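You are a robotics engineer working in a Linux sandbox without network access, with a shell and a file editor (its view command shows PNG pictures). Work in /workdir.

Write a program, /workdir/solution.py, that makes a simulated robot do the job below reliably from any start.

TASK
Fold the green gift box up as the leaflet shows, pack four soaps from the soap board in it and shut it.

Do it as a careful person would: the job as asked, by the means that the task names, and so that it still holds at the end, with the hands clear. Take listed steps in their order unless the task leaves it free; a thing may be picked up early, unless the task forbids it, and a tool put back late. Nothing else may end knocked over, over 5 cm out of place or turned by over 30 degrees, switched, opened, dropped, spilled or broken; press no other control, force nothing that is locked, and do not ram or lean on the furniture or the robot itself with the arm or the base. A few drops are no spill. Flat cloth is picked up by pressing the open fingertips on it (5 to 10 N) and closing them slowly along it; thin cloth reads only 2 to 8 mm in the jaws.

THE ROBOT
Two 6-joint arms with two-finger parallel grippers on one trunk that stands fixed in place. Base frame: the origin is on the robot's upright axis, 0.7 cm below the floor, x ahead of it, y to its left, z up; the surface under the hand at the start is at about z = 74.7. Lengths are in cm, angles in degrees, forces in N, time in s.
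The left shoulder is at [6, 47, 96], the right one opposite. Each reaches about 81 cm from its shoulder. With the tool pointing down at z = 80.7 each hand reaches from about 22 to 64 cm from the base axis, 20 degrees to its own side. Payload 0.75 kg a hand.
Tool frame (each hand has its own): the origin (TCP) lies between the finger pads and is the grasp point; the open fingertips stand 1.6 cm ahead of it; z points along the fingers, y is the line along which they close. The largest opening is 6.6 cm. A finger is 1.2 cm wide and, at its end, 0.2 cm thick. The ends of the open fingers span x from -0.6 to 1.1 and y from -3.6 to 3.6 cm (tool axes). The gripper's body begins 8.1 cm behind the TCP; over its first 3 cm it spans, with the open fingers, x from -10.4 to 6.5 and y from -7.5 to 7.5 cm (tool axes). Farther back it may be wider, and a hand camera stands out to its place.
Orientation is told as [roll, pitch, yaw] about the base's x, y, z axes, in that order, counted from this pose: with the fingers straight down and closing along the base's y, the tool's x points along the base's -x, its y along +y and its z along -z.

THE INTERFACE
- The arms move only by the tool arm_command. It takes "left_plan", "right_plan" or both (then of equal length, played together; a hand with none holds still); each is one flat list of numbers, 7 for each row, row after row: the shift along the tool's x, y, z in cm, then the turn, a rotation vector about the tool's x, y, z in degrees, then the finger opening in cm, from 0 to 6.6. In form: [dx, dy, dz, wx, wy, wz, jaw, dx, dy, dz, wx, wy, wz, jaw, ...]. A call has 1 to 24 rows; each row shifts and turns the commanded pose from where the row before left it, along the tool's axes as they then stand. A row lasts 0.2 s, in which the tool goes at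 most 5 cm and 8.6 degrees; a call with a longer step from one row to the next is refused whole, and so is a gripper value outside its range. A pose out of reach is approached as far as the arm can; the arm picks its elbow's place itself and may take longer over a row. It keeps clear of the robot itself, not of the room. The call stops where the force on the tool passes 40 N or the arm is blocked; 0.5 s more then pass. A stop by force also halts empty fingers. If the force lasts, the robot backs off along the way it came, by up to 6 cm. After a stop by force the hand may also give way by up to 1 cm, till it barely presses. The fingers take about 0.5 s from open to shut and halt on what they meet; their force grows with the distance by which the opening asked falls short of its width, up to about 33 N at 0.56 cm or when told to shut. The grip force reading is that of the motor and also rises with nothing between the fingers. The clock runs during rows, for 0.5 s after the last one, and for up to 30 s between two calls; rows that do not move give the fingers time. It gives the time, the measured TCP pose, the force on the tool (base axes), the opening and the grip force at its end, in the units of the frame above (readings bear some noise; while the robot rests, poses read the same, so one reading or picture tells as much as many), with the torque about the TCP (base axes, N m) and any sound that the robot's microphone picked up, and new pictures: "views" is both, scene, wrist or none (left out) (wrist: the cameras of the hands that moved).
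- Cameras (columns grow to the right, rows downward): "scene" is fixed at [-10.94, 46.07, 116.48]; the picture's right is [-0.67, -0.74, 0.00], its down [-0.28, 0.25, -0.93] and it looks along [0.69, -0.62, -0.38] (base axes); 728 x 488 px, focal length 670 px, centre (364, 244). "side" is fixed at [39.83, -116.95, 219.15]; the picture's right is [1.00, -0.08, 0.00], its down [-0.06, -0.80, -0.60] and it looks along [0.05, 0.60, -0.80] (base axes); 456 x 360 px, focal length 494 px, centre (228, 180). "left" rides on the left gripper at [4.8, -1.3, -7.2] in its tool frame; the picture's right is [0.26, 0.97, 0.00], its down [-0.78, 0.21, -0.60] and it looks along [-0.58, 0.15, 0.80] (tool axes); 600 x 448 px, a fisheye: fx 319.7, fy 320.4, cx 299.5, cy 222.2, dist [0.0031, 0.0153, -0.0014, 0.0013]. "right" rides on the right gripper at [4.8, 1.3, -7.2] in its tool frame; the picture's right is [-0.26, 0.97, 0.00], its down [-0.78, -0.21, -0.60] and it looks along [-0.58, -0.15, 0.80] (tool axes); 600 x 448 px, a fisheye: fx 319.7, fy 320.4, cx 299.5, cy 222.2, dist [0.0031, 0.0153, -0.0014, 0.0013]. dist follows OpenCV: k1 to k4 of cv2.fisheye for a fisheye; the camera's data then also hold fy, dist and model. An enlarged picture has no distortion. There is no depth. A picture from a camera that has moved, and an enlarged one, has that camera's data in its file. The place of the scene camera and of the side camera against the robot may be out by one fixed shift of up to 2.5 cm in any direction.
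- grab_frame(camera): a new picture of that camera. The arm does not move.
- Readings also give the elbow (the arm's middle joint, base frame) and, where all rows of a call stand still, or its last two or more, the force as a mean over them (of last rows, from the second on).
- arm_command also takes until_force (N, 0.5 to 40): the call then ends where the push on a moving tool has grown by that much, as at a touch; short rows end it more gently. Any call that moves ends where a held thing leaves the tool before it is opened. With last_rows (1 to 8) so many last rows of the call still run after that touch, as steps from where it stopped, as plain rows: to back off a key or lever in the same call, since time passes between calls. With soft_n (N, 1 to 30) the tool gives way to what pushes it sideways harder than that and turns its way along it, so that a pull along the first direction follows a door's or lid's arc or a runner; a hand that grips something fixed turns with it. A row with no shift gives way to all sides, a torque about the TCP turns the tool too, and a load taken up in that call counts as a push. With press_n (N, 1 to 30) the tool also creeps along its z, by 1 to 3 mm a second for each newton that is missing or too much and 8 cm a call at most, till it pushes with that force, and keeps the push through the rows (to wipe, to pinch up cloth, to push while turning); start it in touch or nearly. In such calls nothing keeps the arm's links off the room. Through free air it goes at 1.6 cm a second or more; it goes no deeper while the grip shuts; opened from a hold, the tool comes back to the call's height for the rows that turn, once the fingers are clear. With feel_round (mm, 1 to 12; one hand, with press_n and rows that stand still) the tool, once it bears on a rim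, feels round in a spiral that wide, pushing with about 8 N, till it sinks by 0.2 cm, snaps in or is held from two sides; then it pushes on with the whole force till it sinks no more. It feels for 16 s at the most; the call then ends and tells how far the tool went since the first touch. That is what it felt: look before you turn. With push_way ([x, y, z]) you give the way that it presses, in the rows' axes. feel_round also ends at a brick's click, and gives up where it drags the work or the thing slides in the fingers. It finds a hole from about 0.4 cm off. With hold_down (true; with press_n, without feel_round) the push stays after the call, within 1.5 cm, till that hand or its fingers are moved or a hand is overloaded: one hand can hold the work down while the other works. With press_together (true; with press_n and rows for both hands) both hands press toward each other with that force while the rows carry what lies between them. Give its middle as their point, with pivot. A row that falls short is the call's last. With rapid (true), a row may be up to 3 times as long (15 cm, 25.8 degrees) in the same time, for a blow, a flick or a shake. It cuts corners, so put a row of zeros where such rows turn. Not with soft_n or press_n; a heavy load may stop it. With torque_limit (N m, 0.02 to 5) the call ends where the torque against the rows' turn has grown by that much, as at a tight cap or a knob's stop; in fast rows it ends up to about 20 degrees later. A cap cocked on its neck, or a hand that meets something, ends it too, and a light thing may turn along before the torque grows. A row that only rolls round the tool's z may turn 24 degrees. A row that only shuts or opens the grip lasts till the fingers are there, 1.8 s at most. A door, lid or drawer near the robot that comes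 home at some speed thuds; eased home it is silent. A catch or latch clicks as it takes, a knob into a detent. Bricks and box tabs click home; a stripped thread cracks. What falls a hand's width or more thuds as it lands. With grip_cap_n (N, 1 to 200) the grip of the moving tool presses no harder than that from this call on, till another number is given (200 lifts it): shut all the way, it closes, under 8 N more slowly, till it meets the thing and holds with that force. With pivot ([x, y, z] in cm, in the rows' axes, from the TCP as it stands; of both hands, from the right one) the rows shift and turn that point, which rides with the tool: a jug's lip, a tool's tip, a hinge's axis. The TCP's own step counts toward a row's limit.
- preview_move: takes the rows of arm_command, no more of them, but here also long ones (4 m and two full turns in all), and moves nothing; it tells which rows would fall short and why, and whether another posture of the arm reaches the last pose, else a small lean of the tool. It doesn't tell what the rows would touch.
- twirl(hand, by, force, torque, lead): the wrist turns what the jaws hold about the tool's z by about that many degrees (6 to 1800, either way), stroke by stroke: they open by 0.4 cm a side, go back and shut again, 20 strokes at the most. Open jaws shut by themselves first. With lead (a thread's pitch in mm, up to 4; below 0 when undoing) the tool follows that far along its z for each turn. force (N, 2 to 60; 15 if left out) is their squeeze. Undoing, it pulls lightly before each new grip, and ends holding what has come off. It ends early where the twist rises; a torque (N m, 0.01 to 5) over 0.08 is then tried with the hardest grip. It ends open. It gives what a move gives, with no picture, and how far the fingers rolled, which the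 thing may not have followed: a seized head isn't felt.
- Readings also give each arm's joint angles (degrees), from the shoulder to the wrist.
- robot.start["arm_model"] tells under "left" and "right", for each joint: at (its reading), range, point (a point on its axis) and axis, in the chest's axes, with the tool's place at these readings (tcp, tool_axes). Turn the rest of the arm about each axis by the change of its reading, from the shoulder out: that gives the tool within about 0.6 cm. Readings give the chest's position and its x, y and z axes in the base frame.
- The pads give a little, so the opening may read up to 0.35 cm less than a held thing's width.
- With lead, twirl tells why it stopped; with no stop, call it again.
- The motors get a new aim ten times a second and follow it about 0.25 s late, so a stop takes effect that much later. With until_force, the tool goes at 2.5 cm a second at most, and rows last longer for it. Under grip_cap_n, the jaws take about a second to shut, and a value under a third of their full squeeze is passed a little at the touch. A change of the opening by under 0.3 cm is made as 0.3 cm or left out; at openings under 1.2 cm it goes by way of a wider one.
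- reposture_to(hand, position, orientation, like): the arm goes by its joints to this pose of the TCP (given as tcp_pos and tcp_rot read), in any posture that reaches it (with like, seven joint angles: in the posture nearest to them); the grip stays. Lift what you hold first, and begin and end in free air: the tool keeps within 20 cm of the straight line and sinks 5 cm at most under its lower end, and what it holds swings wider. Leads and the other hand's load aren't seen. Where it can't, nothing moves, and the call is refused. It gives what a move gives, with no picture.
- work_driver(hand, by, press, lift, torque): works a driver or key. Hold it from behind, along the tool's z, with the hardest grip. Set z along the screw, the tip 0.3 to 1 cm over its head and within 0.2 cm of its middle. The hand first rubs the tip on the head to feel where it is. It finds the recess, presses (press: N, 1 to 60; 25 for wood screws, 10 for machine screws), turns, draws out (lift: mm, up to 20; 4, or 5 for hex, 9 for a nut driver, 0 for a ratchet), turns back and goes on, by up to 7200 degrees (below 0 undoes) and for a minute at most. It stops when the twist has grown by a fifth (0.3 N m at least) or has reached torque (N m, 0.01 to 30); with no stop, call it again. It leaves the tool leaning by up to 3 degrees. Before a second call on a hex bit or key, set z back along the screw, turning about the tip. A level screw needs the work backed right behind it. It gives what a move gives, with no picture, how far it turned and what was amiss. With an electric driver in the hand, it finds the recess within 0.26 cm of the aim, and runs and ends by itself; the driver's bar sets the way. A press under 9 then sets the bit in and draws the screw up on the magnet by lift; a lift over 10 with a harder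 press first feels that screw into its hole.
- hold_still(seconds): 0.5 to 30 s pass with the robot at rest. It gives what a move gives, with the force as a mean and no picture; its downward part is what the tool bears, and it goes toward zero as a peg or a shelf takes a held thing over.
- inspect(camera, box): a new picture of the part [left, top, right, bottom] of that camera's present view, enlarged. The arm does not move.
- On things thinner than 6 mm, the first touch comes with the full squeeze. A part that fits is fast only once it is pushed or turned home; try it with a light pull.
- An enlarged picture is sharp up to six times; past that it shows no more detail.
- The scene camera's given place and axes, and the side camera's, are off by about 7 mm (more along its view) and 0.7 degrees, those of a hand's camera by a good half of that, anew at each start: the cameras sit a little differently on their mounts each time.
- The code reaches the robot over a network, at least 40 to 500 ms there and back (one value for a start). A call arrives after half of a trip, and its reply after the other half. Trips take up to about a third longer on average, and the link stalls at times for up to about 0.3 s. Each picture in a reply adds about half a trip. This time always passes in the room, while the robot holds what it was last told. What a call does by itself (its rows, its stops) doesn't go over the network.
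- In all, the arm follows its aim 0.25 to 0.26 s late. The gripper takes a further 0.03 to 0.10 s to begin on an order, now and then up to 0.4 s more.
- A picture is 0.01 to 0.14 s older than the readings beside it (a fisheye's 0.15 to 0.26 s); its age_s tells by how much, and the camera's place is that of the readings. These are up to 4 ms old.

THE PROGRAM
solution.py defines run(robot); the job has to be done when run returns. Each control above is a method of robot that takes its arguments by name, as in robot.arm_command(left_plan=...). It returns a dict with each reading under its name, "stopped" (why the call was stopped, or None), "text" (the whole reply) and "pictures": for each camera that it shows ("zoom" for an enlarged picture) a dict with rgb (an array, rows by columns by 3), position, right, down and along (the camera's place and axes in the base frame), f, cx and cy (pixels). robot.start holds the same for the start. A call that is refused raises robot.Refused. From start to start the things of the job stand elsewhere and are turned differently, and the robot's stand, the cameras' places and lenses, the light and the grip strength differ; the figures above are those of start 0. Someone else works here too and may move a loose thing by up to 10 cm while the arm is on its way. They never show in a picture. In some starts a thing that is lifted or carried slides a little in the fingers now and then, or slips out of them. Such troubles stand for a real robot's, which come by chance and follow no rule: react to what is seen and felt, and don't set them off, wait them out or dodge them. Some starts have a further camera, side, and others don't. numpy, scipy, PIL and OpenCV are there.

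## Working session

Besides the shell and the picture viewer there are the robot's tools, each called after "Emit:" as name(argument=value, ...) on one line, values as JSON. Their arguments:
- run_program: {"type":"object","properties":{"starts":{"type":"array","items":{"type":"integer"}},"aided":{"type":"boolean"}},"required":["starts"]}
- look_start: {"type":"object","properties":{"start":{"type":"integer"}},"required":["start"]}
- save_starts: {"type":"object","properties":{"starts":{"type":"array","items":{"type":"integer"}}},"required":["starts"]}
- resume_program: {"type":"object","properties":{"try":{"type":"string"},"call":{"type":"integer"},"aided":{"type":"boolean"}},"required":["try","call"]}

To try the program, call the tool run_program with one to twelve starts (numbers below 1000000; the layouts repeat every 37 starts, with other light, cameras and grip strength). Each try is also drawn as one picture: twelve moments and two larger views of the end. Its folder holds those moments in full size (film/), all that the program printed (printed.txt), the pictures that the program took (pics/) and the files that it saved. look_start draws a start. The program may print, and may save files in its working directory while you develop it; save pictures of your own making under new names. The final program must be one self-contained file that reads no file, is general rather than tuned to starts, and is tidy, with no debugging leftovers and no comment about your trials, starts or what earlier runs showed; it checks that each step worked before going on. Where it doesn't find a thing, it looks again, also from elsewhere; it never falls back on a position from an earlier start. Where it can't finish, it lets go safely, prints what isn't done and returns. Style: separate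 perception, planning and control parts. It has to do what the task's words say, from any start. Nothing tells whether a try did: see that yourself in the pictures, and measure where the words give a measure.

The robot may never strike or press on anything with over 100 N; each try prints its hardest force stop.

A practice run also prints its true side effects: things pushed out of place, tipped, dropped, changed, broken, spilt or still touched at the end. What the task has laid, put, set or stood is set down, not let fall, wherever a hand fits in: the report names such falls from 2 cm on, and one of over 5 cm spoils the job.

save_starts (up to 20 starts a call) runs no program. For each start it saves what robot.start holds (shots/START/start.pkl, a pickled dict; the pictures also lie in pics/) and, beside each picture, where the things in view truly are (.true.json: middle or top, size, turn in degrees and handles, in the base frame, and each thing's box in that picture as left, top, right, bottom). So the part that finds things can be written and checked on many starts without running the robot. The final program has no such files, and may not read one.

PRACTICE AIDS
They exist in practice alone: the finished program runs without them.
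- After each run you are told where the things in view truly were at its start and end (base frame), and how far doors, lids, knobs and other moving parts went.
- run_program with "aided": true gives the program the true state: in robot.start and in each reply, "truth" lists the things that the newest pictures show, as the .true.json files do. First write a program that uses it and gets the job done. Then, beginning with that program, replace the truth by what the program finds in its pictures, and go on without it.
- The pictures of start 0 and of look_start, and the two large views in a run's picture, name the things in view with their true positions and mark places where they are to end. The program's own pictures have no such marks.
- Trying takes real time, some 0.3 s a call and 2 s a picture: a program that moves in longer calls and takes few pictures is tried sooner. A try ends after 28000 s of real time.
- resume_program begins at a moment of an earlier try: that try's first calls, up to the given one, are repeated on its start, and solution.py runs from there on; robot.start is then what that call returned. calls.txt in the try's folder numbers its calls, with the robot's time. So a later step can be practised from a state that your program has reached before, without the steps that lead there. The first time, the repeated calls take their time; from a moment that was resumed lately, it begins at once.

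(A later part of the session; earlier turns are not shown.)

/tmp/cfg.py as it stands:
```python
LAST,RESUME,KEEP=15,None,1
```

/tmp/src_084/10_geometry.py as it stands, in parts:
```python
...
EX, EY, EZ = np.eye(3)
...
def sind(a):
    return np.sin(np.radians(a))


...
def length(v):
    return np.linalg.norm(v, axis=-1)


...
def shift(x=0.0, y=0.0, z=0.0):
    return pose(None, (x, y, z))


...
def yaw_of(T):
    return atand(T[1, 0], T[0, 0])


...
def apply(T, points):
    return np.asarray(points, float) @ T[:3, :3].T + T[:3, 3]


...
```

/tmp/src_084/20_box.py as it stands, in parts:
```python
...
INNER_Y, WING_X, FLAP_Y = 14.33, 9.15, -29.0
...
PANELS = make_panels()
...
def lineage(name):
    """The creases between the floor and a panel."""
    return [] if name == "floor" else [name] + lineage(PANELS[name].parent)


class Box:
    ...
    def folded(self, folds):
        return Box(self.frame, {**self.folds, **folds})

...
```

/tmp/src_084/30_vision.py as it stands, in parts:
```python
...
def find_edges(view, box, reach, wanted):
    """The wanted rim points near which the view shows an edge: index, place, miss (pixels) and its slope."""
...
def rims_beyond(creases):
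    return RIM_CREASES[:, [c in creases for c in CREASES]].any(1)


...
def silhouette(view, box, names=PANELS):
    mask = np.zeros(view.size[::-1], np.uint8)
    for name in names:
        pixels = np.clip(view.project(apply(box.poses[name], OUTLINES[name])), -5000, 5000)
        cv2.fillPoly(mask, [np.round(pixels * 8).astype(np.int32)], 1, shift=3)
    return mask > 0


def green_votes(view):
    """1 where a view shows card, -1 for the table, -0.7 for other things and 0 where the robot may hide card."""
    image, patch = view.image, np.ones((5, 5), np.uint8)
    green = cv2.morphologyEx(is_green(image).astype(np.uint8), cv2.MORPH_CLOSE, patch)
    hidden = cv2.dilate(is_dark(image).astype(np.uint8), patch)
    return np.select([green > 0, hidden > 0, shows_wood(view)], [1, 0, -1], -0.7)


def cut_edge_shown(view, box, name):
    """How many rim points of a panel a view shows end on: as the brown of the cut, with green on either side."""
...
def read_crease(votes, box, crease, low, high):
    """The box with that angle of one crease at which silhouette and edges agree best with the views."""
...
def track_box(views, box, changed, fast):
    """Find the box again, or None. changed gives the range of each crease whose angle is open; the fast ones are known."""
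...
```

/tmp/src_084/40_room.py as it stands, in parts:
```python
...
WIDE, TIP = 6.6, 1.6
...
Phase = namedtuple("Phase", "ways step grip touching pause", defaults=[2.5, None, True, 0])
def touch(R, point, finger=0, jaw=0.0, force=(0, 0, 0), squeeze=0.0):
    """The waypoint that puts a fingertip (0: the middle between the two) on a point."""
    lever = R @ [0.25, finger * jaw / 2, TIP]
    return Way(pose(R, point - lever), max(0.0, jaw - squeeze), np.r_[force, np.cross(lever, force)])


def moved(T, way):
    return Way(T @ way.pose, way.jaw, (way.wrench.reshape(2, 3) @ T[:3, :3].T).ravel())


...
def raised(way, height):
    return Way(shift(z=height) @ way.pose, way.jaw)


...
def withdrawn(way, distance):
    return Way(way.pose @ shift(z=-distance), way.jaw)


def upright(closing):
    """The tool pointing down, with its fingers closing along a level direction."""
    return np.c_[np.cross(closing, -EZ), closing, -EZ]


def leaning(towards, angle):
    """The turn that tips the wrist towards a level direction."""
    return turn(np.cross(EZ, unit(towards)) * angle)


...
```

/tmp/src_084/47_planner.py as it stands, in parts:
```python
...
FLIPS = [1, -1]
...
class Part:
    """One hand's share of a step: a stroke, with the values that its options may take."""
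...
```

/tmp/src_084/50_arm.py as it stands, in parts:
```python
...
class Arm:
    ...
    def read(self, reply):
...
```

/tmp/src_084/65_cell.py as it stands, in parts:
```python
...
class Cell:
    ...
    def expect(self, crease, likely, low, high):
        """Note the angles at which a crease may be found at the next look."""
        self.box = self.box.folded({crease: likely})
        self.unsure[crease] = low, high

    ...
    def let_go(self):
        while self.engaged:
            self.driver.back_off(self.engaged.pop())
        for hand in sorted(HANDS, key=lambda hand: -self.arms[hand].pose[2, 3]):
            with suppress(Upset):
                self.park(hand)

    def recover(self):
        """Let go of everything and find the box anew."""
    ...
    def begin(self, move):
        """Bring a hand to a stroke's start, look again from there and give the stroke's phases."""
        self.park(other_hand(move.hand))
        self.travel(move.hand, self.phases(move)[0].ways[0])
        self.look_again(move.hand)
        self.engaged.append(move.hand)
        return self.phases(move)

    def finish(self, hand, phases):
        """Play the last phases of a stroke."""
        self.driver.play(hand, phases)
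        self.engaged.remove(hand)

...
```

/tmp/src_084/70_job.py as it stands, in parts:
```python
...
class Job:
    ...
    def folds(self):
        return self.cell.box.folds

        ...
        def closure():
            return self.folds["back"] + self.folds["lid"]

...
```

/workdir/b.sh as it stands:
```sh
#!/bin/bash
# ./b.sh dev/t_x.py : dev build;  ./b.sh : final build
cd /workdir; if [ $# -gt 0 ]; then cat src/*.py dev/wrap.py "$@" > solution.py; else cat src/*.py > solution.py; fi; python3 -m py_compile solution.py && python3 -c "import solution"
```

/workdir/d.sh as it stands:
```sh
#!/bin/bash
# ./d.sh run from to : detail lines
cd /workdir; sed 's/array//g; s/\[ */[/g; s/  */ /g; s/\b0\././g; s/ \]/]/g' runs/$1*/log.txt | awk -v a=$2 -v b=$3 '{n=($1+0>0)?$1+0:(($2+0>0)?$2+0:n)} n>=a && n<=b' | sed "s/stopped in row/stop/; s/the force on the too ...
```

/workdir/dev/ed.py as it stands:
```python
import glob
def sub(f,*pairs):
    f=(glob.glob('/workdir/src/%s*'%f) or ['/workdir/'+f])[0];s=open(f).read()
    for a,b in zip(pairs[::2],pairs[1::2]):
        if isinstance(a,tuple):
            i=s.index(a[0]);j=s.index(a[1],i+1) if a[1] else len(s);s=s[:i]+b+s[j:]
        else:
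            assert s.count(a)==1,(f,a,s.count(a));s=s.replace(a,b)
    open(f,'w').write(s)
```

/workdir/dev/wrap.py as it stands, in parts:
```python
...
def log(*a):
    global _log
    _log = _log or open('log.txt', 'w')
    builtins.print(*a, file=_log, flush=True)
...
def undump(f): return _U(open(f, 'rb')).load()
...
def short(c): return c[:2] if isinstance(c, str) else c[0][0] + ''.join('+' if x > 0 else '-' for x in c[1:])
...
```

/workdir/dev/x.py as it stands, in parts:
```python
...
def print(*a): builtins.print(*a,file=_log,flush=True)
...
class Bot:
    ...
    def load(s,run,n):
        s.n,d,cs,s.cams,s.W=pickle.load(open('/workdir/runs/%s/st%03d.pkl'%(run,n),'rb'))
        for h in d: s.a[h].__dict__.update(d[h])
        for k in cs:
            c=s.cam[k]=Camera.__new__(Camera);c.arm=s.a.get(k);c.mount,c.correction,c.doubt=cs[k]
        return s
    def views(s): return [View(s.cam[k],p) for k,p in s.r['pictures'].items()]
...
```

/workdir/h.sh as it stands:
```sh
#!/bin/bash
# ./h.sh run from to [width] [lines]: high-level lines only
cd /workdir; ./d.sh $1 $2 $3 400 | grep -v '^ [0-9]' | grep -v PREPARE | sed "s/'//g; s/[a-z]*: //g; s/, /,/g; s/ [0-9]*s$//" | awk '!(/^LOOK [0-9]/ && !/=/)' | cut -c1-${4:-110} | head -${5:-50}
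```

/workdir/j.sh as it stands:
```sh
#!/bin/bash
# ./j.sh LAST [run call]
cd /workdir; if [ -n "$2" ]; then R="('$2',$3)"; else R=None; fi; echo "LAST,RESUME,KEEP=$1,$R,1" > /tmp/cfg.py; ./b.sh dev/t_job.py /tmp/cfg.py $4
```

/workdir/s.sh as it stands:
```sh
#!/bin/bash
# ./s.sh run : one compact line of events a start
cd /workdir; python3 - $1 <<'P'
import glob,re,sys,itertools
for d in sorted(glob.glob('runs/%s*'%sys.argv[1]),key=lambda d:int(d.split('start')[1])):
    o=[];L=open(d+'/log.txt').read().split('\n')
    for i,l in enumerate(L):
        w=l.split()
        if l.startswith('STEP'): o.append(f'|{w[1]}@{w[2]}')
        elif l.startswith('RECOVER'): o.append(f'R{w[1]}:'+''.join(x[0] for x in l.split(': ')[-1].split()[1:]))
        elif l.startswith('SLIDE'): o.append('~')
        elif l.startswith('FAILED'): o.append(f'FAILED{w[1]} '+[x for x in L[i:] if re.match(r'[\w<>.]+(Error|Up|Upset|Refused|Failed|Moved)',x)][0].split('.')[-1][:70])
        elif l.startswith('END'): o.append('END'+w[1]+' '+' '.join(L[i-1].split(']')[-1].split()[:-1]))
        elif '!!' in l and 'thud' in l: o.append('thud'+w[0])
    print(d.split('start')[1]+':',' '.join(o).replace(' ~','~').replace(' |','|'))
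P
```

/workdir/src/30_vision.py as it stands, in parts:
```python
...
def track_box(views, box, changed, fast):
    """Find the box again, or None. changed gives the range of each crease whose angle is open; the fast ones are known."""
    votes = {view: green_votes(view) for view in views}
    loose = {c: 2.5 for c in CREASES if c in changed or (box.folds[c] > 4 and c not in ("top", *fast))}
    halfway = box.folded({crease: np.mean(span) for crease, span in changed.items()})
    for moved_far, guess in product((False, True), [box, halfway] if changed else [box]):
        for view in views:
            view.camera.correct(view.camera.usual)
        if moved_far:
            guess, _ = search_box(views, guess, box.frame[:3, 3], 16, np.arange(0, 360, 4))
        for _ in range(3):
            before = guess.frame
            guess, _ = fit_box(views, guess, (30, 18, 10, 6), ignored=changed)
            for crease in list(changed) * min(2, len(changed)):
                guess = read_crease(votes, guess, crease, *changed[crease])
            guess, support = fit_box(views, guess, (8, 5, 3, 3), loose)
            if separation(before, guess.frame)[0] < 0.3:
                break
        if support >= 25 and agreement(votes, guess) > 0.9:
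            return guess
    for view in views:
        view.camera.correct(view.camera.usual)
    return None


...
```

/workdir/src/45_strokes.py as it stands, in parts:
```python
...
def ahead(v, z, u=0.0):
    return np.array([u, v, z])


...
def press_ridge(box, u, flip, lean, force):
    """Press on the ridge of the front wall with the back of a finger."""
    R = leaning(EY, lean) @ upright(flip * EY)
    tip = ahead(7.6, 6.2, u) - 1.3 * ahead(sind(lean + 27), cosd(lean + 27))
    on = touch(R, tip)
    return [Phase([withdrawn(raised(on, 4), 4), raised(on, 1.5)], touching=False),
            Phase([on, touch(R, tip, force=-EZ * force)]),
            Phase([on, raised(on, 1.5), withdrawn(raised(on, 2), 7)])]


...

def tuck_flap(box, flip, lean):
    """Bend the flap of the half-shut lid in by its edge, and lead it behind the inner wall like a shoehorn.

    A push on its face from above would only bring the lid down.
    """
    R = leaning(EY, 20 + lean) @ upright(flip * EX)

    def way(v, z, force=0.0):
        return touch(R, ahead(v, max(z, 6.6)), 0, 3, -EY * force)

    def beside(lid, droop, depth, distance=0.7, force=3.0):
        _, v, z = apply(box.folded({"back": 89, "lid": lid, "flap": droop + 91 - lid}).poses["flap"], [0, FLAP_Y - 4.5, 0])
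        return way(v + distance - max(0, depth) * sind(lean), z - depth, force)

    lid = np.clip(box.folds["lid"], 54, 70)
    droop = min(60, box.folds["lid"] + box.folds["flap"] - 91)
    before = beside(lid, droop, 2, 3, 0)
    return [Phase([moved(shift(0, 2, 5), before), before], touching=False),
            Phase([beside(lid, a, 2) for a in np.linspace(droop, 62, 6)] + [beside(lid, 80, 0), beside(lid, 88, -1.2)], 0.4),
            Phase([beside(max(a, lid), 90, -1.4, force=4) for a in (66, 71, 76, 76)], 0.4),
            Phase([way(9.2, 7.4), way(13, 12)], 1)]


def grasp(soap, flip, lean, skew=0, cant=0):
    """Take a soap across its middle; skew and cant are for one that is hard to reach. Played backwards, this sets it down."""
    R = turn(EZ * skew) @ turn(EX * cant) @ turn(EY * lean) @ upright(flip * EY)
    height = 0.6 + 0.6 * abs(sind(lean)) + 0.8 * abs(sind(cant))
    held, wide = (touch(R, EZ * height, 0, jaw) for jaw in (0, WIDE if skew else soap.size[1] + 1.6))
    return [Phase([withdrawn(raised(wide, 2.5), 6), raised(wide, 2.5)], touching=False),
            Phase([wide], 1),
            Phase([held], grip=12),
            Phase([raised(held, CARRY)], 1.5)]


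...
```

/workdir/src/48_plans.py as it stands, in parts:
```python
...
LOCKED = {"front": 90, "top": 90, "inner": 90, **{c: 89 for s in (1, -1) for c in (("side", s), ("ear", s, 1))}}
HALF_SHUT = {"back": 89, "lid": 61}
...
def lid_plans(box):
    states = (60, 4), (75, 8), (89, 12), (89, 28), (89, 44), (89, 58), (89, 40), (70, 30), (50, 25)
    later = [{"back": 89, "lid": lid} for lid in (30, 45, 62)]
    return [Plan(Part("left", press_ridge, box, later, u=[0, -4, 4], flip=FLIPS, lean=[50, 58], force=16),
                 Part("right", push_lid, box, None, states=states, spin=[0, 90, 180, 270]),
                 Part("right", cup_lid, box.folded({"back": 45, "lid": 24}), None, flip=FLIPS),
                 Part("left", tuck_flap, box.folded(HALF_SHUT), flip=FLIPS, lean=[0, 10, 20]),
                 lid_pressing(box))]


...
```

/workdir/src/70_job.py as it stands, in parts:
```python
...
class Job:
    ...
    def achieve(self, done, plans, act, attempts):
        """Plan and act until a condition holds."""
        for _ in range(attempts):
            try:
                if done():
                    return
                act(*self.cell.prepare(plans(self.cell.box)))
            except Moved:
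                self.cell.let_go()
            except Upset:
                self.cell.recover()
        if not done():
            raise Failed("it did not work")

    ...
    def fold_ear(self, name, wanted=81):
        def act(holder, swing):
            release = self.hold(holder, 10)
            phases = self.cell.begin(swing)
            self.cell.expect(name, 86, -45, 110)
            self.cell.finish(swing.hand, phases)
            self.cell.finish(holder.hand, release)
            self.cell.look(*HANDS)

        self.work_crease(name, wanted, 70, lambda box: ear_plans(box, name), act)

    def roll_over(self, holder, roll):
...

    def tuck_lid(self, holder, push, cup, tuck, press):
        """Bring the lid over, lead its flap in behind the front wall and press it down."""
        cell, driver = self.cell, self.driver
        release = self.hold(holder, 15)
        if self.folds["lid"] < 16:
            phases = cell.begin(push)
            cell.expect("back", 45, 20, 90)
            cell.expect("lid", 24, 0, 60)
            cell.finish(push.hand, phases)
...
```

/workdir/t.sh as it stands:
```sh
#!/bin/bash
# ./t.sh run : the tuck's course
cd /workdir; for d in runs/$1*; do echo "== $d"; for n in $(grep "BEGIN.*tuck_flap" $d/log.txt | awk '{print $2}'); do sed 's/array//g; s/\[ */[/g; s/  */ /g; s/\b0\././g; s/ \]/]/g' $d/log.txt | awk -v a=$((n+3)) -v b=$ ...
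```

```bash
cd /workdir && cat > /tmp/e.py <<'E'
import sys; sys.path.insert(0,'dev')
from ed import sub
sub('30', '''def read_crease(votes, box, crease, low, high):
    """The box with that angle of one crease at which silhouette and edges agree best with the views."""
''','''def read_crease(votes, box, spans, crease, partner=None):
    """The box with that angle of one crease at which silhouette and edges agree best with the views.

    A partner is a parallel crease farther out that opens as much as this one closes.
    """
''','''    guesses = [box.folded({crease: angle}) for angle in np.arange(low, high + 1, 2.0)]
''','''    guesses = [box.folded({crease: angle}) for angle in np.arange(spans[crease][0], spans[crease][1] + 1, 2.0)]
    if partner:
        both = box.folds[crease] + box.folds[partner]
        guesses = [guess.folded({partner: np.clip(both - guess.folds[crease], *spans[partner])}) for guess in guesses]
''','''            for crease in list(changed) * min(2, len(changed)):
                guess = read_crease(votes, guess, crease, *changed[crease])
''','''            for creases in singles + (pairs + singles) * (len(singles) > 1):
                guess = read_crease(votes, guess, changed, *creases)
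''','''    for moved_far, guess in product(''','''    singles = [(crease,) for crease in changed]
    pairs = [pair for pair in (("back", "lid"), ("front", "inner")) if set(pair) <= set(changed)]
    for moved_far, guess in product(''')
E
python3 /tmp/e.py; ./j.sh 15; cat dev/look.py dev/load.py; grep -h "^ *LOOK" runs/084_start21/log.txt | grep "back=" | cut -c1-150
```

```text
exec(open('/workdir/dev/load.py').read())
# python3 dev/look.py RUN N [N..] [-o] [-w400]
d=glob.glob('/workdir/runs/%s*'%sys.argv[1])[0];ims=[];w=500
for n in sys.argv[2:]:
    if n[:2]=='-w': w=int(n[2:])
    if n[0]=='-': continue
    V,before,box,F,folds=undump(d+'/look%04d.pkl'%int(n))
    ims+=[draw(v,box) if '-o' in sys.argv else np.ascontiguousarray(v.rgb.astype('u1')[...,::-1]) for v in V]
sheet(ims,min(3,len(ims)),w)
import glob,pickle,json,sys,time
for f in sorted(glob.glob('/workdir/src/*.py')): exec(compile(open(f).read(),f,'exec'))
exec(open("/workdir/dev/wrap.py").read())
np.set_printoptions(precision=2,suppress=True,linewidth=200)
def draw(view,box,col=(255,0,255),S=1):
    im=np.ascontiguousarray(cv2.resize(view.rgb.astype('u1'),None,fx=S,fy=S)[...,::-1])
    for n,T in box.poses.items():
        P=apply(T,np.c_[RIMS[n][0],np.zeros(len(RIMS[n][0]))]+[0,0,np.sign((view.pose[:3,3]-T[:3,3])@T[:3,2])*.15])
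        for q in view.project(P[~box.hides(P,view.pose[:3,3])]):
            if abs(q).max()<2000: cv2.circle(im,tuple(np.round((q+.5)*S-.5).astype(int).tolist()),1,col,-1)
    return im
def sheet(ims,cols,w=500,out='/workdir/pics/m.png'):
    ims=[cv2.resize(i,(w,w*3//4),interpolation=cv2.INTER_AREA) for i in ims]
    while len(ims)%cols: ims.append(0*ims[0])
    cv2.imwrite(out,np.vstack([np.hstack(ims[i:i+cols]) for i in range(0,len(ims),cols)]))
```

```bash
cd /workdir && grep -h "LOOK" runs/084_start21/log.txt | grep "back=" | cut -c1-150; grep -l "LOOK.*front=.*inner=" runs/0[78]*/log.txt; cat > dev/relook.py <<'E'
exec(open('/workdir/dev/load.py').read())
# python3 dev/relook.py RUN PATTERN : track_box again on the stored looks whose log line matches
for d in glob.glob('/workdir/runs/%s*'%sys.argv[1]):
    for l in open(d+'/log.txt'):
        if re.search('LOOK \d.*'+sys.argv[2],l):
            n=int(re.search(r'LOOK (\d+)',l)[1]); V,(b,un),box,F,folds=undump(d+'/look%04d.pkl'%n); t=time.time()
            r=track_box(V,b,un,tuple(LOCKED) if b.folds['front']==90==b.folds['top'] and 'back' in un else ())
            print(d[-11:],n,len(V),*[f'{short(c)} old {box.folds[c]:.0f} new {r.folds[c] if r else -1:.0f} true {folds.get(c,-1):.0f} |' for c in un],'%.0fs'%(time.time()-t),flush=True)
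E
timeout 550 python3 dev/relook.py 084 'back=.*flap='
```

```text
/workdir/dev/relook.py:5: SyntaxWarning: invalid escape sequence '\d'
  if re.search('LOOK \d.*'+sys.argv[2],l):
```

```bash
cd /workdir && grep "LOOK" runs/084_start21/log.txt | tail -42 | grep = | cut -c1-120; grep -n "def short" -A3 dev/wrap.py; sed -i "s/'LOOK \\\\d/r'LOOK \\\\d/" dev/relook.py
```

```text
LOOK 1175 [ 41.5  -6.6 -25.6] [ 0.1  0.  -0. ] ba=50(47) li=26(29) 4s
LOOK 1186 [ 41.4  -6.4 -25. ] [0.1 0.1 0.5] li=60(60) fl=59(48) 0s
LOOK 1195 [ 41.6  -6.6 -25.4] [0.2 0.2 0.1] fl=90(34) w-=90(98) w+=90(98) 0s
LOOK 1224 [ 41.1  -6.4 -24. ] [-0.1  0.1 -0. ] ba=33(49) li=69(52) fl=20(37) w-=88(98) w+=88(98) 13s
LOOK 1228 [ 41.3  -6.2 -22.7] [0.  0.2 1.5] ba=37(49) li=65(52) fl=17(37) w-=88(98) w+=88(98) 0s
LOOK 1234 [ 41.6  -5.8 -24. ] [0.4 0.6 0.3] ba=40(49) li=66(52) fl=18(37) w-=88(98) w+=88(98) 0s
LOOK 1241 [ 41.3  -6.5 -23.8] [ 0.1 -0.1  0.4] li=75(72) fl=19(35) w-=88(98) w+=88(98) 1s
LOOK 1271 [ 41.4  -6.5 -23.4] [ 0.  -0.   0.6] ba=33(52) li=77(54) fl=40(49) w-=88(98) w+=89(98) 7s
LOOK 1275 [ 41.3  -6.5 -23.2] [-0.  -0.1  0.2] ba=33(52) li=77(54) fl=40(49) w-=88(98) w+=89(98) 0s
LOOK 1281 [ 41.8  -4.8 -22. ] [0.5 1.7 1.4] ba=35(52) li=78(54) fl=39(49) w-=88(98) w+=89(98) 0s
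LOOK 1288 [ 41.7  -5.6 -21.2] [0.  0.1 0.4] li=69(72) fl=41(34) w-=88(98) w+=89(98) 1s
LOOK 1297 [ 42.2  -5.2 -22.9] [ 0.3  0.2 -0.8] fl=90(23) w-=90(98) w+=90(98) 0s
LOOK 1324 [ 42.1  -4.7 -21. ] [ 0.1  0.4 -0.2] ba=29(49) li=74(52) fl=18(35) w-=89(98) w+=91(98) 14s
LOOK 1328 [ 41.9  -4.9 -20.3] [0.  0.1 0.7] ba=30(49) li=74(52) fl=18(35) w-=89(98) w+=91(98) 0s
LOOK 1335 [ 42.5  -3.8 -21.3] [ 0.6  1.2 -0.4] ba=33(49) li=77(52) fl=18(35) w-=89(98) w+=91(98) 0s
LOOK 1342 [ 42.1  -4.3 -19.2] [-0.   0.1  0.1] li=75(70) fl=19(32) w-=89(98) w+=91(98) 1s
LOOK 1351 [ 42.4  -4.1 -21.2] [ 0.1  0.2 -0.6] fl=90(23) w-=90(98) w+=90(98) 0s
LOOK 1377 [ 42.4  -3.9 -19.9] [0.1 0.1 0. ] ba=49(49) li=52(52) fl=32(34) w-=90(98) w+=91(98) 16s
LOOK 1381 [ 42.4  -3.9 -20.3] [ 0.1  0.  -0.2] w-=90(98) w+=91(98) 0s
LOOK 1388 [ 42.5  -3.7 -19.7] [0.2 0.3 0.3] w-=90(98) w+=91(98) 0s
LOOK 1395 [ 42.4  -3.8 -19.6] [ 0.1  0.  -0.5] li=67(70) w-=90(98) w+=91(98) 0s
LOOK 1404 [ 42.2  -4.1 -19.7] [0.1 0.2 0.1] w-=90(98) w+=90(98) 0s
LOOK 1430 [ 42.2  -4.3 -19.5] [ 0.1 -0.   0.2] ba=88(88) li=89(94) fl=71(86) w-=90(98) w+=90(98) 8s
23:def short(c): return c[:2] if isinstance(c, str) else c[0][0] + ''.join('+' if x > 0 else '-' for x in c[1:])
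24-def true_frame(truth):
25-    th = {t['name'][15:]: t for t in truth if t['name'].startswith('green')}
26-    M = {'back wall': (0, -8.16), 'right side': (-9.65, 0), 'left side': (9.65, 0), 'front wall': (0, 8.15)}
```

```bash
cd /workdir && (timeout 550 python3 dev/relook.py 084 'ba=.*li=' > /tmp/o1 & timeout 550 python3 dev/relook.py 08[23] 'fr=.*in=' > /tmp/o2; wait); grep "|" /tmp/o1 /tmp/o2 | cut -c9-
```

```text
084_start21 1175 3 ba old 50 new 50 true 47 | li old 26 new 25 true 29 | 2s
084_start21 1224 8 ba old 33 new 48 true 49 | li old 69 new 52 true 52 | fl old 20 new 32 true 37 | 16s
084_start21 1271 8 ba old 33 new 52 true 52 | li old 77 new 54 true 54 | fl old 40 new 50 true 49 | 8s
084_start21 1324 8 ba old 29 new 49 true 49 | li old 74 new 52 true 52 | fl old 18 new 37 true 35 | 15s
084_start21 1377 8 ba old 49 new 47 true 49 | li old 52 new 55 true 52 | fl old 32 new 25 true 34 | 8s
084_start21 1430 8 ba old 88 new 89 true 88 | li old 89 new 83 true 94 | fl old 71 new 72 true 86 | 15s
083_start20 482 8 fr old 42 new 47 true 50 | to old -1 new -4 true 1 | in old 50 new 43 true 34 | 8s
083_start20 543 8 fr old 46 new 44 true 45 | to old 12 new 16 true 24 | in old 72 new 70 true 62 | 31s
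```

```bash
cd /workdir && cat > /tmp/q.py <<'E'
exec(open('/workdir/dev/load.py').read())
for d in sorted(glob.glob('/workdir/runs/0[78][1479]*')):
    L=[l for l in open(d+'/log.txt') if re.search(r'LOOK \d.*ba=.*li=\d+\(9\d\)',l)]
    if not L: continue
    n=int(re.search(r'LOOK (\d+)',L[-1])[1]); V,(b,un),box,F,folds=undump(d+'/look%04d.pkl'%n)
    crease='lid'; box0=box; box=box.folded({'back':89,'flap':88})
    moving = [name for name in PANELS if crease in lineage(name)]
    pivot, axis = apply(box.poses[crease], PANELS[crease].pivot), box.poses[crease][:3, :3] @ PANELS[crease].axis
    A=[70,75,79,83,87,91,94];G=[box.folded({crease:a}) for a in A];S=np.zeros((3,len(G)))
    for view in V:
        vote, scale = green_votes(view) * ~silhouette(view, box, set(PANELS) - set(moving)), view.scale(pivot)
        for i, guess in enumerate(G):
            edges = find_edges(view, guess, max(1.5, 0.2 * scale), rims_beyond([crease]))[1]
            S[:,i]+=vote[silhouette(view, guess, moving)].sum() / scale ** 2, 0.3 * (length(np.cross(edges - pivot, axis)) > 0.5).sum(),2 * sum(cut_edge_shown(view, guess, name) for name in moving)
    print(d[-11:],round(box0.folds['lid']),*S.round().astype(int))
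E
timeout 500 python3 /tmp/q.py
```

```text
074_start12 92 [-192 -133  -85  -41  -10    0    0] [ 8  4  6  6 11  2  0] [14 14 14 22 14  0  0]
077_start10 90 [-179 -129  -90  -51  -12    1    1] [7 6 7 8 6 3 0] [11 14 16 12 22  1  4]
077_start13 87 [-166 -104  -66  -38   -9    0    0] [12  7  6  4  5  1  0] [11 12 16 16 12  1  1]
077_start16 87 [-173 -124  -84  -43   -6    0    0] [ 9  7  8  7 10  4  1] [20 30 22 26 52  2  1]
077_start18 90 [-250 -174 -116  -60   -9    1    1] [7 6 2 1 0 0 0] [18 14 16 14 22  1  0]
/077_start3 89 [-166 -121  -82  -43   -8    1    1] [6 4 3 4 6 2 0] [18 11 10 30 10  0  0]
/079_start2 87 [-171 -128  -90  -54  -16    0    0] [8 1 2 1 4 5 1] [1 2 0 0 1 1 1]
081_start11 89 [-152 -108  -70  -35   -8    1    1] [3 3 5 4 6 1 1] [ 8  8 16 16 23  0  0]
081_start14 88 [-185 -128  -85  -43   -7    0    0] [9 8 7 3 2 0 0] [14 16 20 13 18  0  2]
081_start17 85 [-173 -107  -70  -34   -4    0    0] [2 5 1 1 0 0 0] [14 16 16 18 21  0  0]
081_start19 95 [-243 -178 -121  -63  -16    1    1] [4 5 5 4 3 0 0] [ 1  1 10 34 13  0  0]
081_start22 91 [-173 -104  -61  -33   -7    0    0] [1 1 1 2 2 1 1] [16  2  1  6  9  1  3]
081_start23 87 [-152 -101  -69  -35   -8    0    0] [10  4  4  2  1  1  0] [ 0  0 16  0 10  4 32]
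081_start24 87 [-236 -169 -112  -58  -11    0    0] [3 1 2 3 2 0 0] [27 26 19 18 39  0  3]
084_start21 89 [-200 -151 -108  -59  -14    1    1] [3 1 2 4 3 4 0] [15 10  3  4 12  1  0]
```

```bash
cd /workdir && cat > /tmp/e.py <<'E'
import sys; sys.path.insert(0,'dev')
from ed import sub
sub('70','closure() > 172','closure() > 168')
sub('60','min(WIDE, arm.gap + 4) if arm.gap > 0.1 else 1.5','WIDE if arm.gap > 0.1 else 1.5')
E
python3 /tmp/e.py; ./j.sh 15 084_start21 1142
```

```text
(no output)
```

Emit:
resume_program(try="084_start21", call=1142, aided=true)

```text
start 21: the program ran to its end; ended at 2672 s after 58 calls; force stops 0; side effects: none; picture: runs/085_start21/film.png
truly, at the start (base frame, cm): green gift box middle [43.7, -24.4, 74.9], turned 143.0 degrees; soap middle [59.5, 9.3, 76.5], turned 42.0 degrees; green gift box inside top [43.6, -24.6, 75.0], turned 143.0 degrees; soap middle [54.0, 14.6, 76.5], turned 37.0 degrees; soap middle [44.2, 26.2, 76.5], turned 38.0 degrees; soap middle [49.7, 20.9, 76.5], turned 41.0 degrees; green gift box right side middle [33.7, -17.0, 74.9], turned to 0.0 degrees (shut 90.0, open 0.0); green gift box right front ear middle [40.2, -8.4, 74.9], turned to -0.0 degrees (shut 90.0, open 0.0); soap board middle [51.9, 17.7, 75.1], turned 40.0 degrees; green gift box right back ear middle [27.3, -25.7, 74.9], turned to 0.0 degrees (shut 90.0, open 0.0); green gift box front wall middle [50.2, -15.7, 74.9], turned to -0.0 degrees (shut 90.0, open 0.0); green gift box wall top middle [52.1, -13.2, 74.9], turned to -0.0 degrees (shut 90.0, open 0.0); green gift box inner wall middle [53.9, -10.7, 74.9], turned to -0.0 degrees (shut 90.0, open 0.0); green gift box back wall middle [37.2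, -33.2, 74.9], turned to -0.0 degrees (shut 90.0, open 0.0); green gift box right lid wing middle [21.7, -35.1, 74.9], turned to 0.0 degrees (shut 90.0, open 0.0); green gift box left side middle [53.7, -31.8, 74.9], turned to -0.0 degrees (shut 90.0, open 0.0)
truly, at the end (base frame, cm): green gift box lid flap middle [38.4, -13.1, 95.4], turned to 51.9 degrees (shut 90.0, open 0.0); green gift box lid middle [37.1, -15.8, 86.6], turned to 48.8 degrees (shut 90.0, open 0.0); green gift box right lid wing middle [30.0, -10.0, 86.7], turned to 98.4 degrees (shut 90.0, open 0.0); green gift box back wall middle [37.4, -15.0, 77.0], turned to 48.3 degrees (shut 90.0, open 0.0)
truly, parts that move: green gift box right side turns from 90 (shut) to 0 (open) degrees: 0 at the start, 0 to 88.7 on the way, 88.7 at the end; green gift box right front ear turns from 90 (shut) to 0 (open) degrees: -0 at the start, -0 to 89.8 on the way, 89.6 at the end; green gift box right back ear turns from 90 (shut) to 0 (open) degrees: 0 at the start, 0 to 93.9 on the way, 89.1 at the end; green gift box front wall turns from 90 (shut) to 0 (open) degrees: -0 at the start, -0 to 89.7 on the way, 89.7 at the end; green gift box wall top turns from 90 (shut) to 0 (open) degrees: -0 at the start, -0 to 77.2 on the way, 75.6 at the end; green gift box inner wall turns from 90 (shut) to 0 (open) degrees: -0 at the start, -0 to 103.5 on the way, 103.4 at the end; green gift box back wall turns from 90 (shut) to 0 (open) degrees: -0 at the start, -0 to 90.6 on the way, 48.3 at the end; green gift box right lid wing turns from 90 (shut) to 0 (open) degrees: 0 at the start, 0 to 98.9 on the way, 98.4 at the end
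```

```bash
cd /workdir && ./s.sh 085; ./t.sh 085; tail -12 runs/085_start21/log.txt | cut -c1-150
```

```text
21: |14@1142~ END1200 gap 6.59 /6.6 0.0 fl=52 ba=48
== runs/085_start21
LOOK 1186 [41.5 -6.6 -24.9] [.1 . .3] li=58(59) fl=59(47) 1s
 1187 l at [-.1 11.3 9.8] e [-. .1 -.2] F [4 -1 3] 
 1188 l at [-. 5.8 9.9] e [-. .2 -.5] F [-9 7 -6] fl=108 li=46
 1189 l at [. 5.7 10.] e [. .3 -.6] F [-7 8 -6] li=45
 1190 l at [-.3 6.7 6.1] e [-.2 -.6 -.5] F [-5 4 -2] fl=113 li=61
 1190 r at [-.6 -6.5 6.1] e [-.4 -.3 .6] F [-3 -14 20] 
 1191 l at [-.3 13. 10.9] e [-.3 . -1.1] F [1 0 -3] w-=98 fl=61 ba=87 li=84
  1200 l at [ 32.8 -41.3  29.8] e [-0.1  0.   0.3] F [-5 -2  2] gap 6.59 /6.6 0.0 fl=52 ba=48 li=49
END 1200 real 173
  1190 l at [-0.3  6.7  6.1] e [-0.2 -0.6 -0.5] F [-5  4 -2] gap 3.04 /3.0 0.3 fl=113 li=61 B=[ 41.8  -6.3 -26. ]
  1190 r at [-0.6 -6.5  6.1] e [-0.4 -0.3  0.6] F [ -3 -14  20] gap 5.15 /5.1 1.0 
  1191 l at [-0.3 13.  10.9] e [-0.3  0.  -1.1] F [ 1  0 -3] gap 3.01 /3.0 0.1 w-=98 fl=61 ba=87 li=84 B=[ 41.8  -6.2 -25.9]
  1192 r at [-0.6 -6.5  5.1] e [-0.5 -0.4 -0. ] F [-3 -6 12] gap 5.15 /5.0 1.4 fl=48 ba=91
BEGIN 1192 left pin {'point': (0, 5.5, 5.52), 'force': 2, 'lean': 30, 'heading': 130, 'spin': 180}
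  1193 l at [-0.2  5.6 14. ] e [-0.2  0.1 -0.8] F [12 -5  0] gap 0.1 /0.0 0.0 fl=47 li=85 B=[ 41.8  -6.2 -25.8]
LOOK 1196 [ 42.   -5.4 154.9] [  0.2   0.3 180. ] fl=90(47) w-=90(98) w+=90(98) 1s
  1197 r at [0.8 7.9 5.8] e [ 0.2  0.1 -0.5] F [ 0  1 -3] gap 6.37 /6.6 0.2 fl=49 ba=90 li=70
  1198 r at [ 0.7 10.3 14.4] e [ 0.2  0.  -0.4] F [ 1  1 -4] gap 6.4 /6.6 0.0 fl=50 ba=84 li=63 e--=89
  1199 r at [-6.  42.1 29.7] e [0.1 0.1 0.2] F [-2 -3  1] gap 6.4 /6.6 0.0 fl=51
  1200 l at [ 32.8 -41.3  29.8] e [-0.1  0.   0.3] F [-5 -2  2] gap 6.59 /6.6 0.0 fl=52 ba=48 li=49
END 1200 real 173
```

```bash
cd /workdir && for r in 081_start21 081_start11 081_start14 081_start22 077_start2; do echo "== $r"; grep -v LOOK runs/$r/log.txt | awk '/^STEP/{printf "|%s ",$2} {for(i=1;i<=NF;i++) if($i ~ /^fl=/) printf "%s ",substr($i,4)}'; echo; done; grep -v LOOK runs/081_start21/log.txt | awk '/^STEP/{printf "|%s ",$2} {for(i=1;i<=NF;i++) if($i ~ /^w\+=/) printf "%s ",substr($i,4)}'; grep -o "lid flap turns[^;]*" -h runs/08[15]_start2*/*.txt | head -3; ls runs/085_start21 | grep -v "pkl"
```

```text
== 081_start21
|0 |1 |2 |3 |4 |5 |6 |7 |8 |9 1 52 22 82 74 40 48 118 107 60 |10 |11 |12 |13 
== 081_start11
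|0 |1 |2 |3 |4 |5 |6 |7 |8 |9 10 64 29 30 102 92 51 |10 50 |11 |12 |13 |14 46 106 129 93 90 87 86 
== 081_start14
|0 |1 |2 |3 |4 |5 |6 |7 |8 |9 2 47 21 20 78 72 38 42 116 103 57 |10 |11 |12 |13 |14 115 123 93 89 88 87 86 
== 081_start22
|0 |1 |2 |3 |4 |5 |6 |7 |8 |9 1 18 73 64 35 42 115 101 56 |10 |11 |12 |13 |14 112 121 93 90 87 86 
== 077_start2
|0 |1 |2 |3 |4 |5 |6 |7 |8 |9 52 22 21 80 75 39 50 118 108 60 |10 |11 |12 |13 |14 49 84 79 61 42 41 40 18 15 37 38 43 
|0 |1 |2 |3 |4 |5 |6 |7 |8 |9 |10 18 68 34 40 111 136 134 82 134 165 99 |11 |12 101 98 |13 calls.txt
film
film.png
log.txt
pics
printed.txt
solution.py
```

```bash
cd /workdir && ./h.sh 085 1160 1187 150 60
```

```text
LOOK 1161 [41.3 -6.6 -25.2] [-.1 .1 .3] e+-=91(84)
BEGIN 1163 right push_lid {0}
LOOK 1175 [41.5 -6.6 -25.2] [.1 . .1] ba=50(47) li=25(29)
BEGIN 1175 right cup_lid {1}
BEGIN 1182 left tuck_flap {-1,10}
LOOK 1186 [41.5 -6.6 -24.9] [.1 . .3] li=58(59) fl=59(47)
```

```bash
cd /workdir && ./d.sh 085 1162 1186 140
```

```text
 1162 l at [-4. 6.4 7.1] e [. .1 -.3] F [-5 2 2] gap .0 /.0 9.1 B=[41.4 -7.1 -26.1]
 1163 l at [-4.1 6.5 5.4] e [-.1 .1 -.5] F [11 -3 14] gap .0 /.0 9.1 
BEGIN 1163 right push_lid {'spin': 0}
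 1164 r at [.1 -28.9 18.1] e [. -.2 .4] F [4 1 -1] gap .0 /.0 16.4 fl=59 li=-1 B=[41.4 -7. -26.2]
LOOK 1167 [41.3 -6.7 -25.1] [-.1 -.1 .4] 0s
 1168 r at [.1 -28.9 8.7] e [.1 -.2 -.1] F [0 1 3] gap .0 /.0 16.1 B=[41.4 -7. -25.8]
 1169 r at [-.1 -5.5 17.9] e [-.1 -.2 -.2] F [-3 -8 0] gap .0 /.0 16.4 li=12 in=103
 1170 r at [-.1 2.3 12.7] e [-.1 -.1 -.2] F [-2 -9 1] gap .0 /.0 17.1 li=55
 1172 r at [-.1 -20.3 16.3] e [-.1 .1 .2] F [3 6 -2] gap .0 /.0 16.8 li=29
LOOK 1175 [41.5 -6.6 -25.2] [.1 . .1] ba=50(47) li=25(29) 3s
BEGIN 1175 right cup_lid {'flip': 1}
 1176 r at [-.1 -20.9 10.1] e [-.1 -.1 -.] F [0 1 3] gap 5.41 /5.4 .1 ba=47 e--=86 B=[41.4 -7. -26.]
LOOK 1179 [41.3 -6.6 -24.7] [-.1 -. .6] 0s
 1180 r at [-. -17.3 5.8] e [-. -.1 -.1] F [-2 -4 4] gap 5.41 /5.4 .1 e+-=87 B=[41.4 -7. -25.9]
 1181 r at [-.5 -6.9 5.7] e [-.4 -.4 -.5] F [-1 -5 6] gap 5.47 /5.3 1.2 ba=90 li=58 e--=90 e+-=90
 1182 l at [-4. 11.8 11.6] e [-.1 -. -.9] F [10 -3 -3] gap .0 /.0 9.4 fl=47 li=59
BEGIN 1182 left tuck_flap {'flip': -1, 'lean': 10}
 1183 l at [-. 13.6 13.8] e [-. -. -.2] F [-14 3 -2] gap 3.01 /3.0 .0 
LOOK 1186 [41.5 -6.6 -24.9] [.1 . .3] li=58(59) fl=59(47) 1s
```

```bash
cd /workdir && cat > /tmp/e.py <<'E'
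import sys; sys.path.insert(0,'dev')
from ed import sub
old=open('/tmp/src_084/45_strokes.py').read(); old=old[old.index('def tuck_flap'):old.index('def grasp')]
sub('45', ('def tuck_flap','def grasp'), '''def curl_flap(box, flip, lean):
    """Bend the flap of the half-shut lid by its edge; a push on its face would only bring the lid down."""
    R = leaning(EY, 25 + lean) @ upright(flip * EX)

    def way(lid, flap, distance=0.7, force=3.0):
        edge = apply(box.folded({"back": 89, "lid": lid, "flap": flap}).poses["flap"], [0, FLAP_Y - 4.5, 0])
        return touch(R, edge + ahead(distance - 2 * sind(lean + 5), -2), 0, 3, -EY * force)

    now, end = (min(box.folds["lid"], 72), min(box.folds["flap"], 70)), (52, 120)
    before = way(*now, 3, 0)
    return [Phase([moved(shift(0, 1.5, 4), before), before], touching=False),
            Phase([way(*state) for state in np.linspace(now, end, 8)], 0.4, pause=3),
            Phase([way(*state, force=0) for state in np.linspace(end, (58, 60), 5)] + [way(58, 60, 4, 0)], 1)]


'''+old.replace('56, 66)','56, 68)'),
'Phase([on, raised(on, 1.5), withdrawn(raised(on, 2), 7)])]','Phase([on, moved(shift(0, 0.6, 1.4), on), moved(shift(0, 5.5, 3), on)])]')
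sub('48','''                 Part("left", tuck_flap, box.folded(HALF_SHUT), flip=FLIPS, lean=[0, 10, 20]),''',
'''                 Part("left", curl_flap, box.folded(HALF_SHUT), None, flip=FLIPS, lean=[0, 8, 15]),
                 Part("left", tuck_flap, box.folded(HALF_SHUT), None, flip=FLIPS, lean=[0, 10, -10]),''')
sub('70','holder, push, cup, tuck, press','holder, push, cup, curl, tuck, press',
'''            cell.finish(holder.hand, release)
            tucking''','''            cell.finish(holder.hand, release)
            cell.finish(curl.hand, cell.begin(curl))
            cell.expect("lid", 59, 40, 76)
            cell.expect("flap", 64, 30, 80)
            tucking''',
'''            except Moved:
                self.cell.let_go()
            except Upset:
                self.cell.recover()''','''            except Upset as upset:
                if isinstance(upset, Moved) and not self.cell.unsure:
                    self.cell.let_go()
                else:
                    self.cell.recover()''')
sub('30','16, np.arange(0, 360, 4))','16, yaw_of(box.frame) + np.arange(-100, 101, 4))')
E
python3 /tmp/e.py; ./j.sh 15 084_start21 1142
```

```text
(no output)
```

Emit:
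resume_program(try="084_start21", call=1142, aided=true)

```text
start 21: the program ran to its end; ended at 2766 s after 90 calls; force stops 0; side effects: none; picture: runs/086_start21/film.png
truly, at the start (base frame, cm): green gift box middle [43.7, -24.4, 74.9], turned 143.0 degrees; soap middle [59.5, 9.3, 76.5], turned 42.0 degrees; green gift box inside top [43.6, -24.6, 75.0], turned 143.0 degrees; soap middle [54.0, 14.6, 76.5], turned 37.0 degrees; soap middle [44.2, 26.2, 76.5], turned 38.0 degrees; soap middle [49.7, 20.9, 76.5], turned 41.0 degrees; green gift box right side middle [33.7, -17.0, 74.9], turned to 0.0 degrees (shut 90.0, open 0.0); green gift box right front ear middle [40.2, -8.4, 74.9], turned to -0.0 degrees (shut 90.0, open 0.0); soap board middle [51.9, 17.7, 75.1], turned 40.0 degrees; green gift box right back ear middle [27.3, -25.7, 74.9], turned to 0.0 degrees (shut 90.0, open 0.0); green gift box front wall middle [50.2, -15.7, 74.9], turned to -0.0 degrees (shut 90.0, open 0.0); green gift box wall top middle [52.1, -13.2, 74.9], turned to -0.0 degrees (shut 90.0, open 0.0); green gift box inner wall middle [53.9, -10.7, 74.9], turned to -0.0 degrees (shut 90.0, open 0.0); green gift box back wall middle [37.2, -33.2, 74.9], turned to -0.0 degrees (shut 90.0, open 0.0); green gift box right lid wing middle [21.7, -35.1, 74.9], turned to 0.0 degrees (shut 90.0, open 0.0); green gift box left side middle [53.7, -31.8, 74.9], turned to -0.0 degrees (shut 90.0, open 0.0)
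truly, at the end (base frame, cm): green gift box inside top [41.4, -6.7, 75.0], turned 154.0 degrees; green gift box back wall middle [37.8, -13.9, 77.7], turned to 88.9 degrees (shut 90.0, open 0.0)
truly, parts that move: green gift box right side turns from 90 (shut) to 0 (open) degrees: 0 at the start, 0 to 89.6 on the way, 89.6 at the end; green gift box right front ear turns from 90 (shut) to 0 (open) degrees: -0 at the start, -0 to 89.8 on the way, 89.6 at the end; green gift box right back ear turns from 90 (shut) to 0 (open) degrees: 0 at the start, 0 to 90.8 on the way, 89.5 at the end; green gift box front wall turns from 90 (shut) to 0 (open) degrees: -0 at the start, -0 to 89.7 on the way, 89.7 at the end; green gift box wall top turns from 90 (shut) to 0 (open) degrees: -0 at the start, -0 to 77.2 on the way, 75.8 at the end; green gift box inner wall turns from 90 (shut) to 0 (open) degrees: -0 at the start, -0 to 103.4 on the way, 103.3 at the end; green gift box back wall turns from 90 (shut) to 0 (open) degrees: -0 at the start, -0 to 90.5 on the way, 88.9 at the end; green gift box right lid wing turns from 90 (shut) to 0 (open) degrees: 0 at the start, 0 to 98.9 on the way, 98.8 at the end
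```

```bash
cd /workdir && ./s.sh 086; ./d.sh 086 1181 1215 130
```

```text
21: |14@1142~ END1232 ba=91(89) li=88(94) fl=88(86) w-=90(99) w+=90(98)
 1181 r at [-.4 -6.8 5.7] e [-.4 -.3 -.5] F [0 -3 6] gap 5.47 /5.3 1.3 ba=90 li=58 e--=90 e+-=90
 1182 l at [-4.1 11.8 8.] e [-.1 -. -.9] F [10 -1 -4] gap .0 /.0 8.9 li=59 B=[41.3 -6.9 -26.5]
BEGIN 1182 left curl_flap {'flip': -1, 'lean': 0}
 1183 l at [. 13.3 12.7] e [. -. -.3] F [-10 2 0] gap 3.14 /3.0 .1 
LOOK 1186 [41.3 -6.5 -25.] [-. -.1 .7] li=60(59) 0s
 1187 l at [-.1 11.7 9.1] e [-.1 -. -.2] F [4 0 2] gap 3.14 /3.0 .0 
 1188 l at [-.2 5. 8.1] e [-.2 .1 -.6] F [-16 9 -4] gap 3.1 /3.0 .1 fl=125 li=53 B=[41.4 -6.7 -26.1]
 1190 l at [-.2 12.5 8.9] e [-.1 .1 -1.] F [15 -4 -2] gap 3.14 /3.0 .1 fl=73 ba=89 li=59 B=[41.4 -6.6 -26.1]
BEGIN 1190 left tuck_flap {'flip': 1, 'lean': 0}
 1191 l at [-.4 14.6 12.1] e [-.2 . -1.] F [10 -1 -2] gap 3.14 /3.0 .1 
 1192 l at [-.3 15. 13.1] e [-.2 . -.9] F [9 -2 -2] gap 3.14 /3.0 .1 B=[41.4 -6.6 -26.2]
LOOK 1195 [41.4 -6.2 -25.] [-.1 -. .5] li=59(59) fl=72(73) 2s
 1196 l at [-. 8.6 12.9] e [-. .1 .] F [-4 1 2] gap 3.14 /3.0 .2 
 1197 l at [-.5 5.3 10.] e [-.5 -.9 -.5] F [-14 5 2] gap 3.14 /3.0 .1 fl=118
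 1198 l at [-.8 5.9 6.] e [-.8 -1.1 -.7] F [2 3 1] gap 3.1 /3.0 .1 fl=130 ba=90 li=76 e--=91
 1198 r at [-.4 -7. 5.2] e [-.4 -.5 -.2] F [-3 -10 13] gap 5.22 /5.1 .9 
 1199 l at [-.4 14.1 10.8] e [-.3 .1 -1.2] F [0 -1 -3] gap 3.14 /3.0 .0 fl=94 li=85 e--=90 B=[41.5 -6.6 -26.3]
 1200 r at [-.4 -7. 4.8] e [-.4 -.6 -.3] F [-3 -10 10] gap 4.96 /5.0 .0 s-=90 fl=88 li=92 e--=91 e+-=91 B=[41.4 -6.6 -26.4]
BEGIN 1200 left pin {'point': (0, 5.5, 5.52), 'force': 2, 'lean': 30, 'heading': 130, 'spin': 180}
 1201 l at [-.2 5.6 14.1] e [-.1 .1 -.7] F [11 -5 -1] gap .0 /.0 3.9 s+=90 B=[41.5 -6.6 -26.3]
LOOK 1204 [41.8 -5.9 -25.8] [.3 .2 -.3] w-=90(99) w+=90(98) 0s
 1205 l at [-.1 5.6 7.1] e [-.1 .1 -.2] F [1 -1 3] gap .0 /.0 3.4 B=[41.5 -6.6 -26.1]
 1206 l at [-.2 5.7 5.5] e [-.2 .2 -.3] F [3 -1 3] gap .0 /.0 4.0 
 1208 r at [-.3 -9.9 13.7] e [-.2 -.1 -.4] F [2 5 -3] gap 4.96 /5.0 .0 fl=87 ba=89 li=93 e--=90
 1209 r at [6.6 -41.4 29.8] e [. -.1 .3] F [4 3 1] gap 6.59 /6.6 .0 
 1210 l at [-3.2 9.4 15.] e [. . -.4] F [9 -2 -1] gap .0 /.0 4.4 fl=86 li=94
 1211 l at [-33.5 41.5 29.9] e [-.2 -.1 .4] F [5 1 2] gap 6.59 /6.6 .1 
 1212 l at [-22.2 3. 27.1] e [-.2 .1 .1] F [1 0 2] gap 6.59 /6.6 .1 
 1214 l at [-18.4 3.1 23.5] e [-. -. -.1] F [-10 5 -4] gap 6.59 /6.6 .2 
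```

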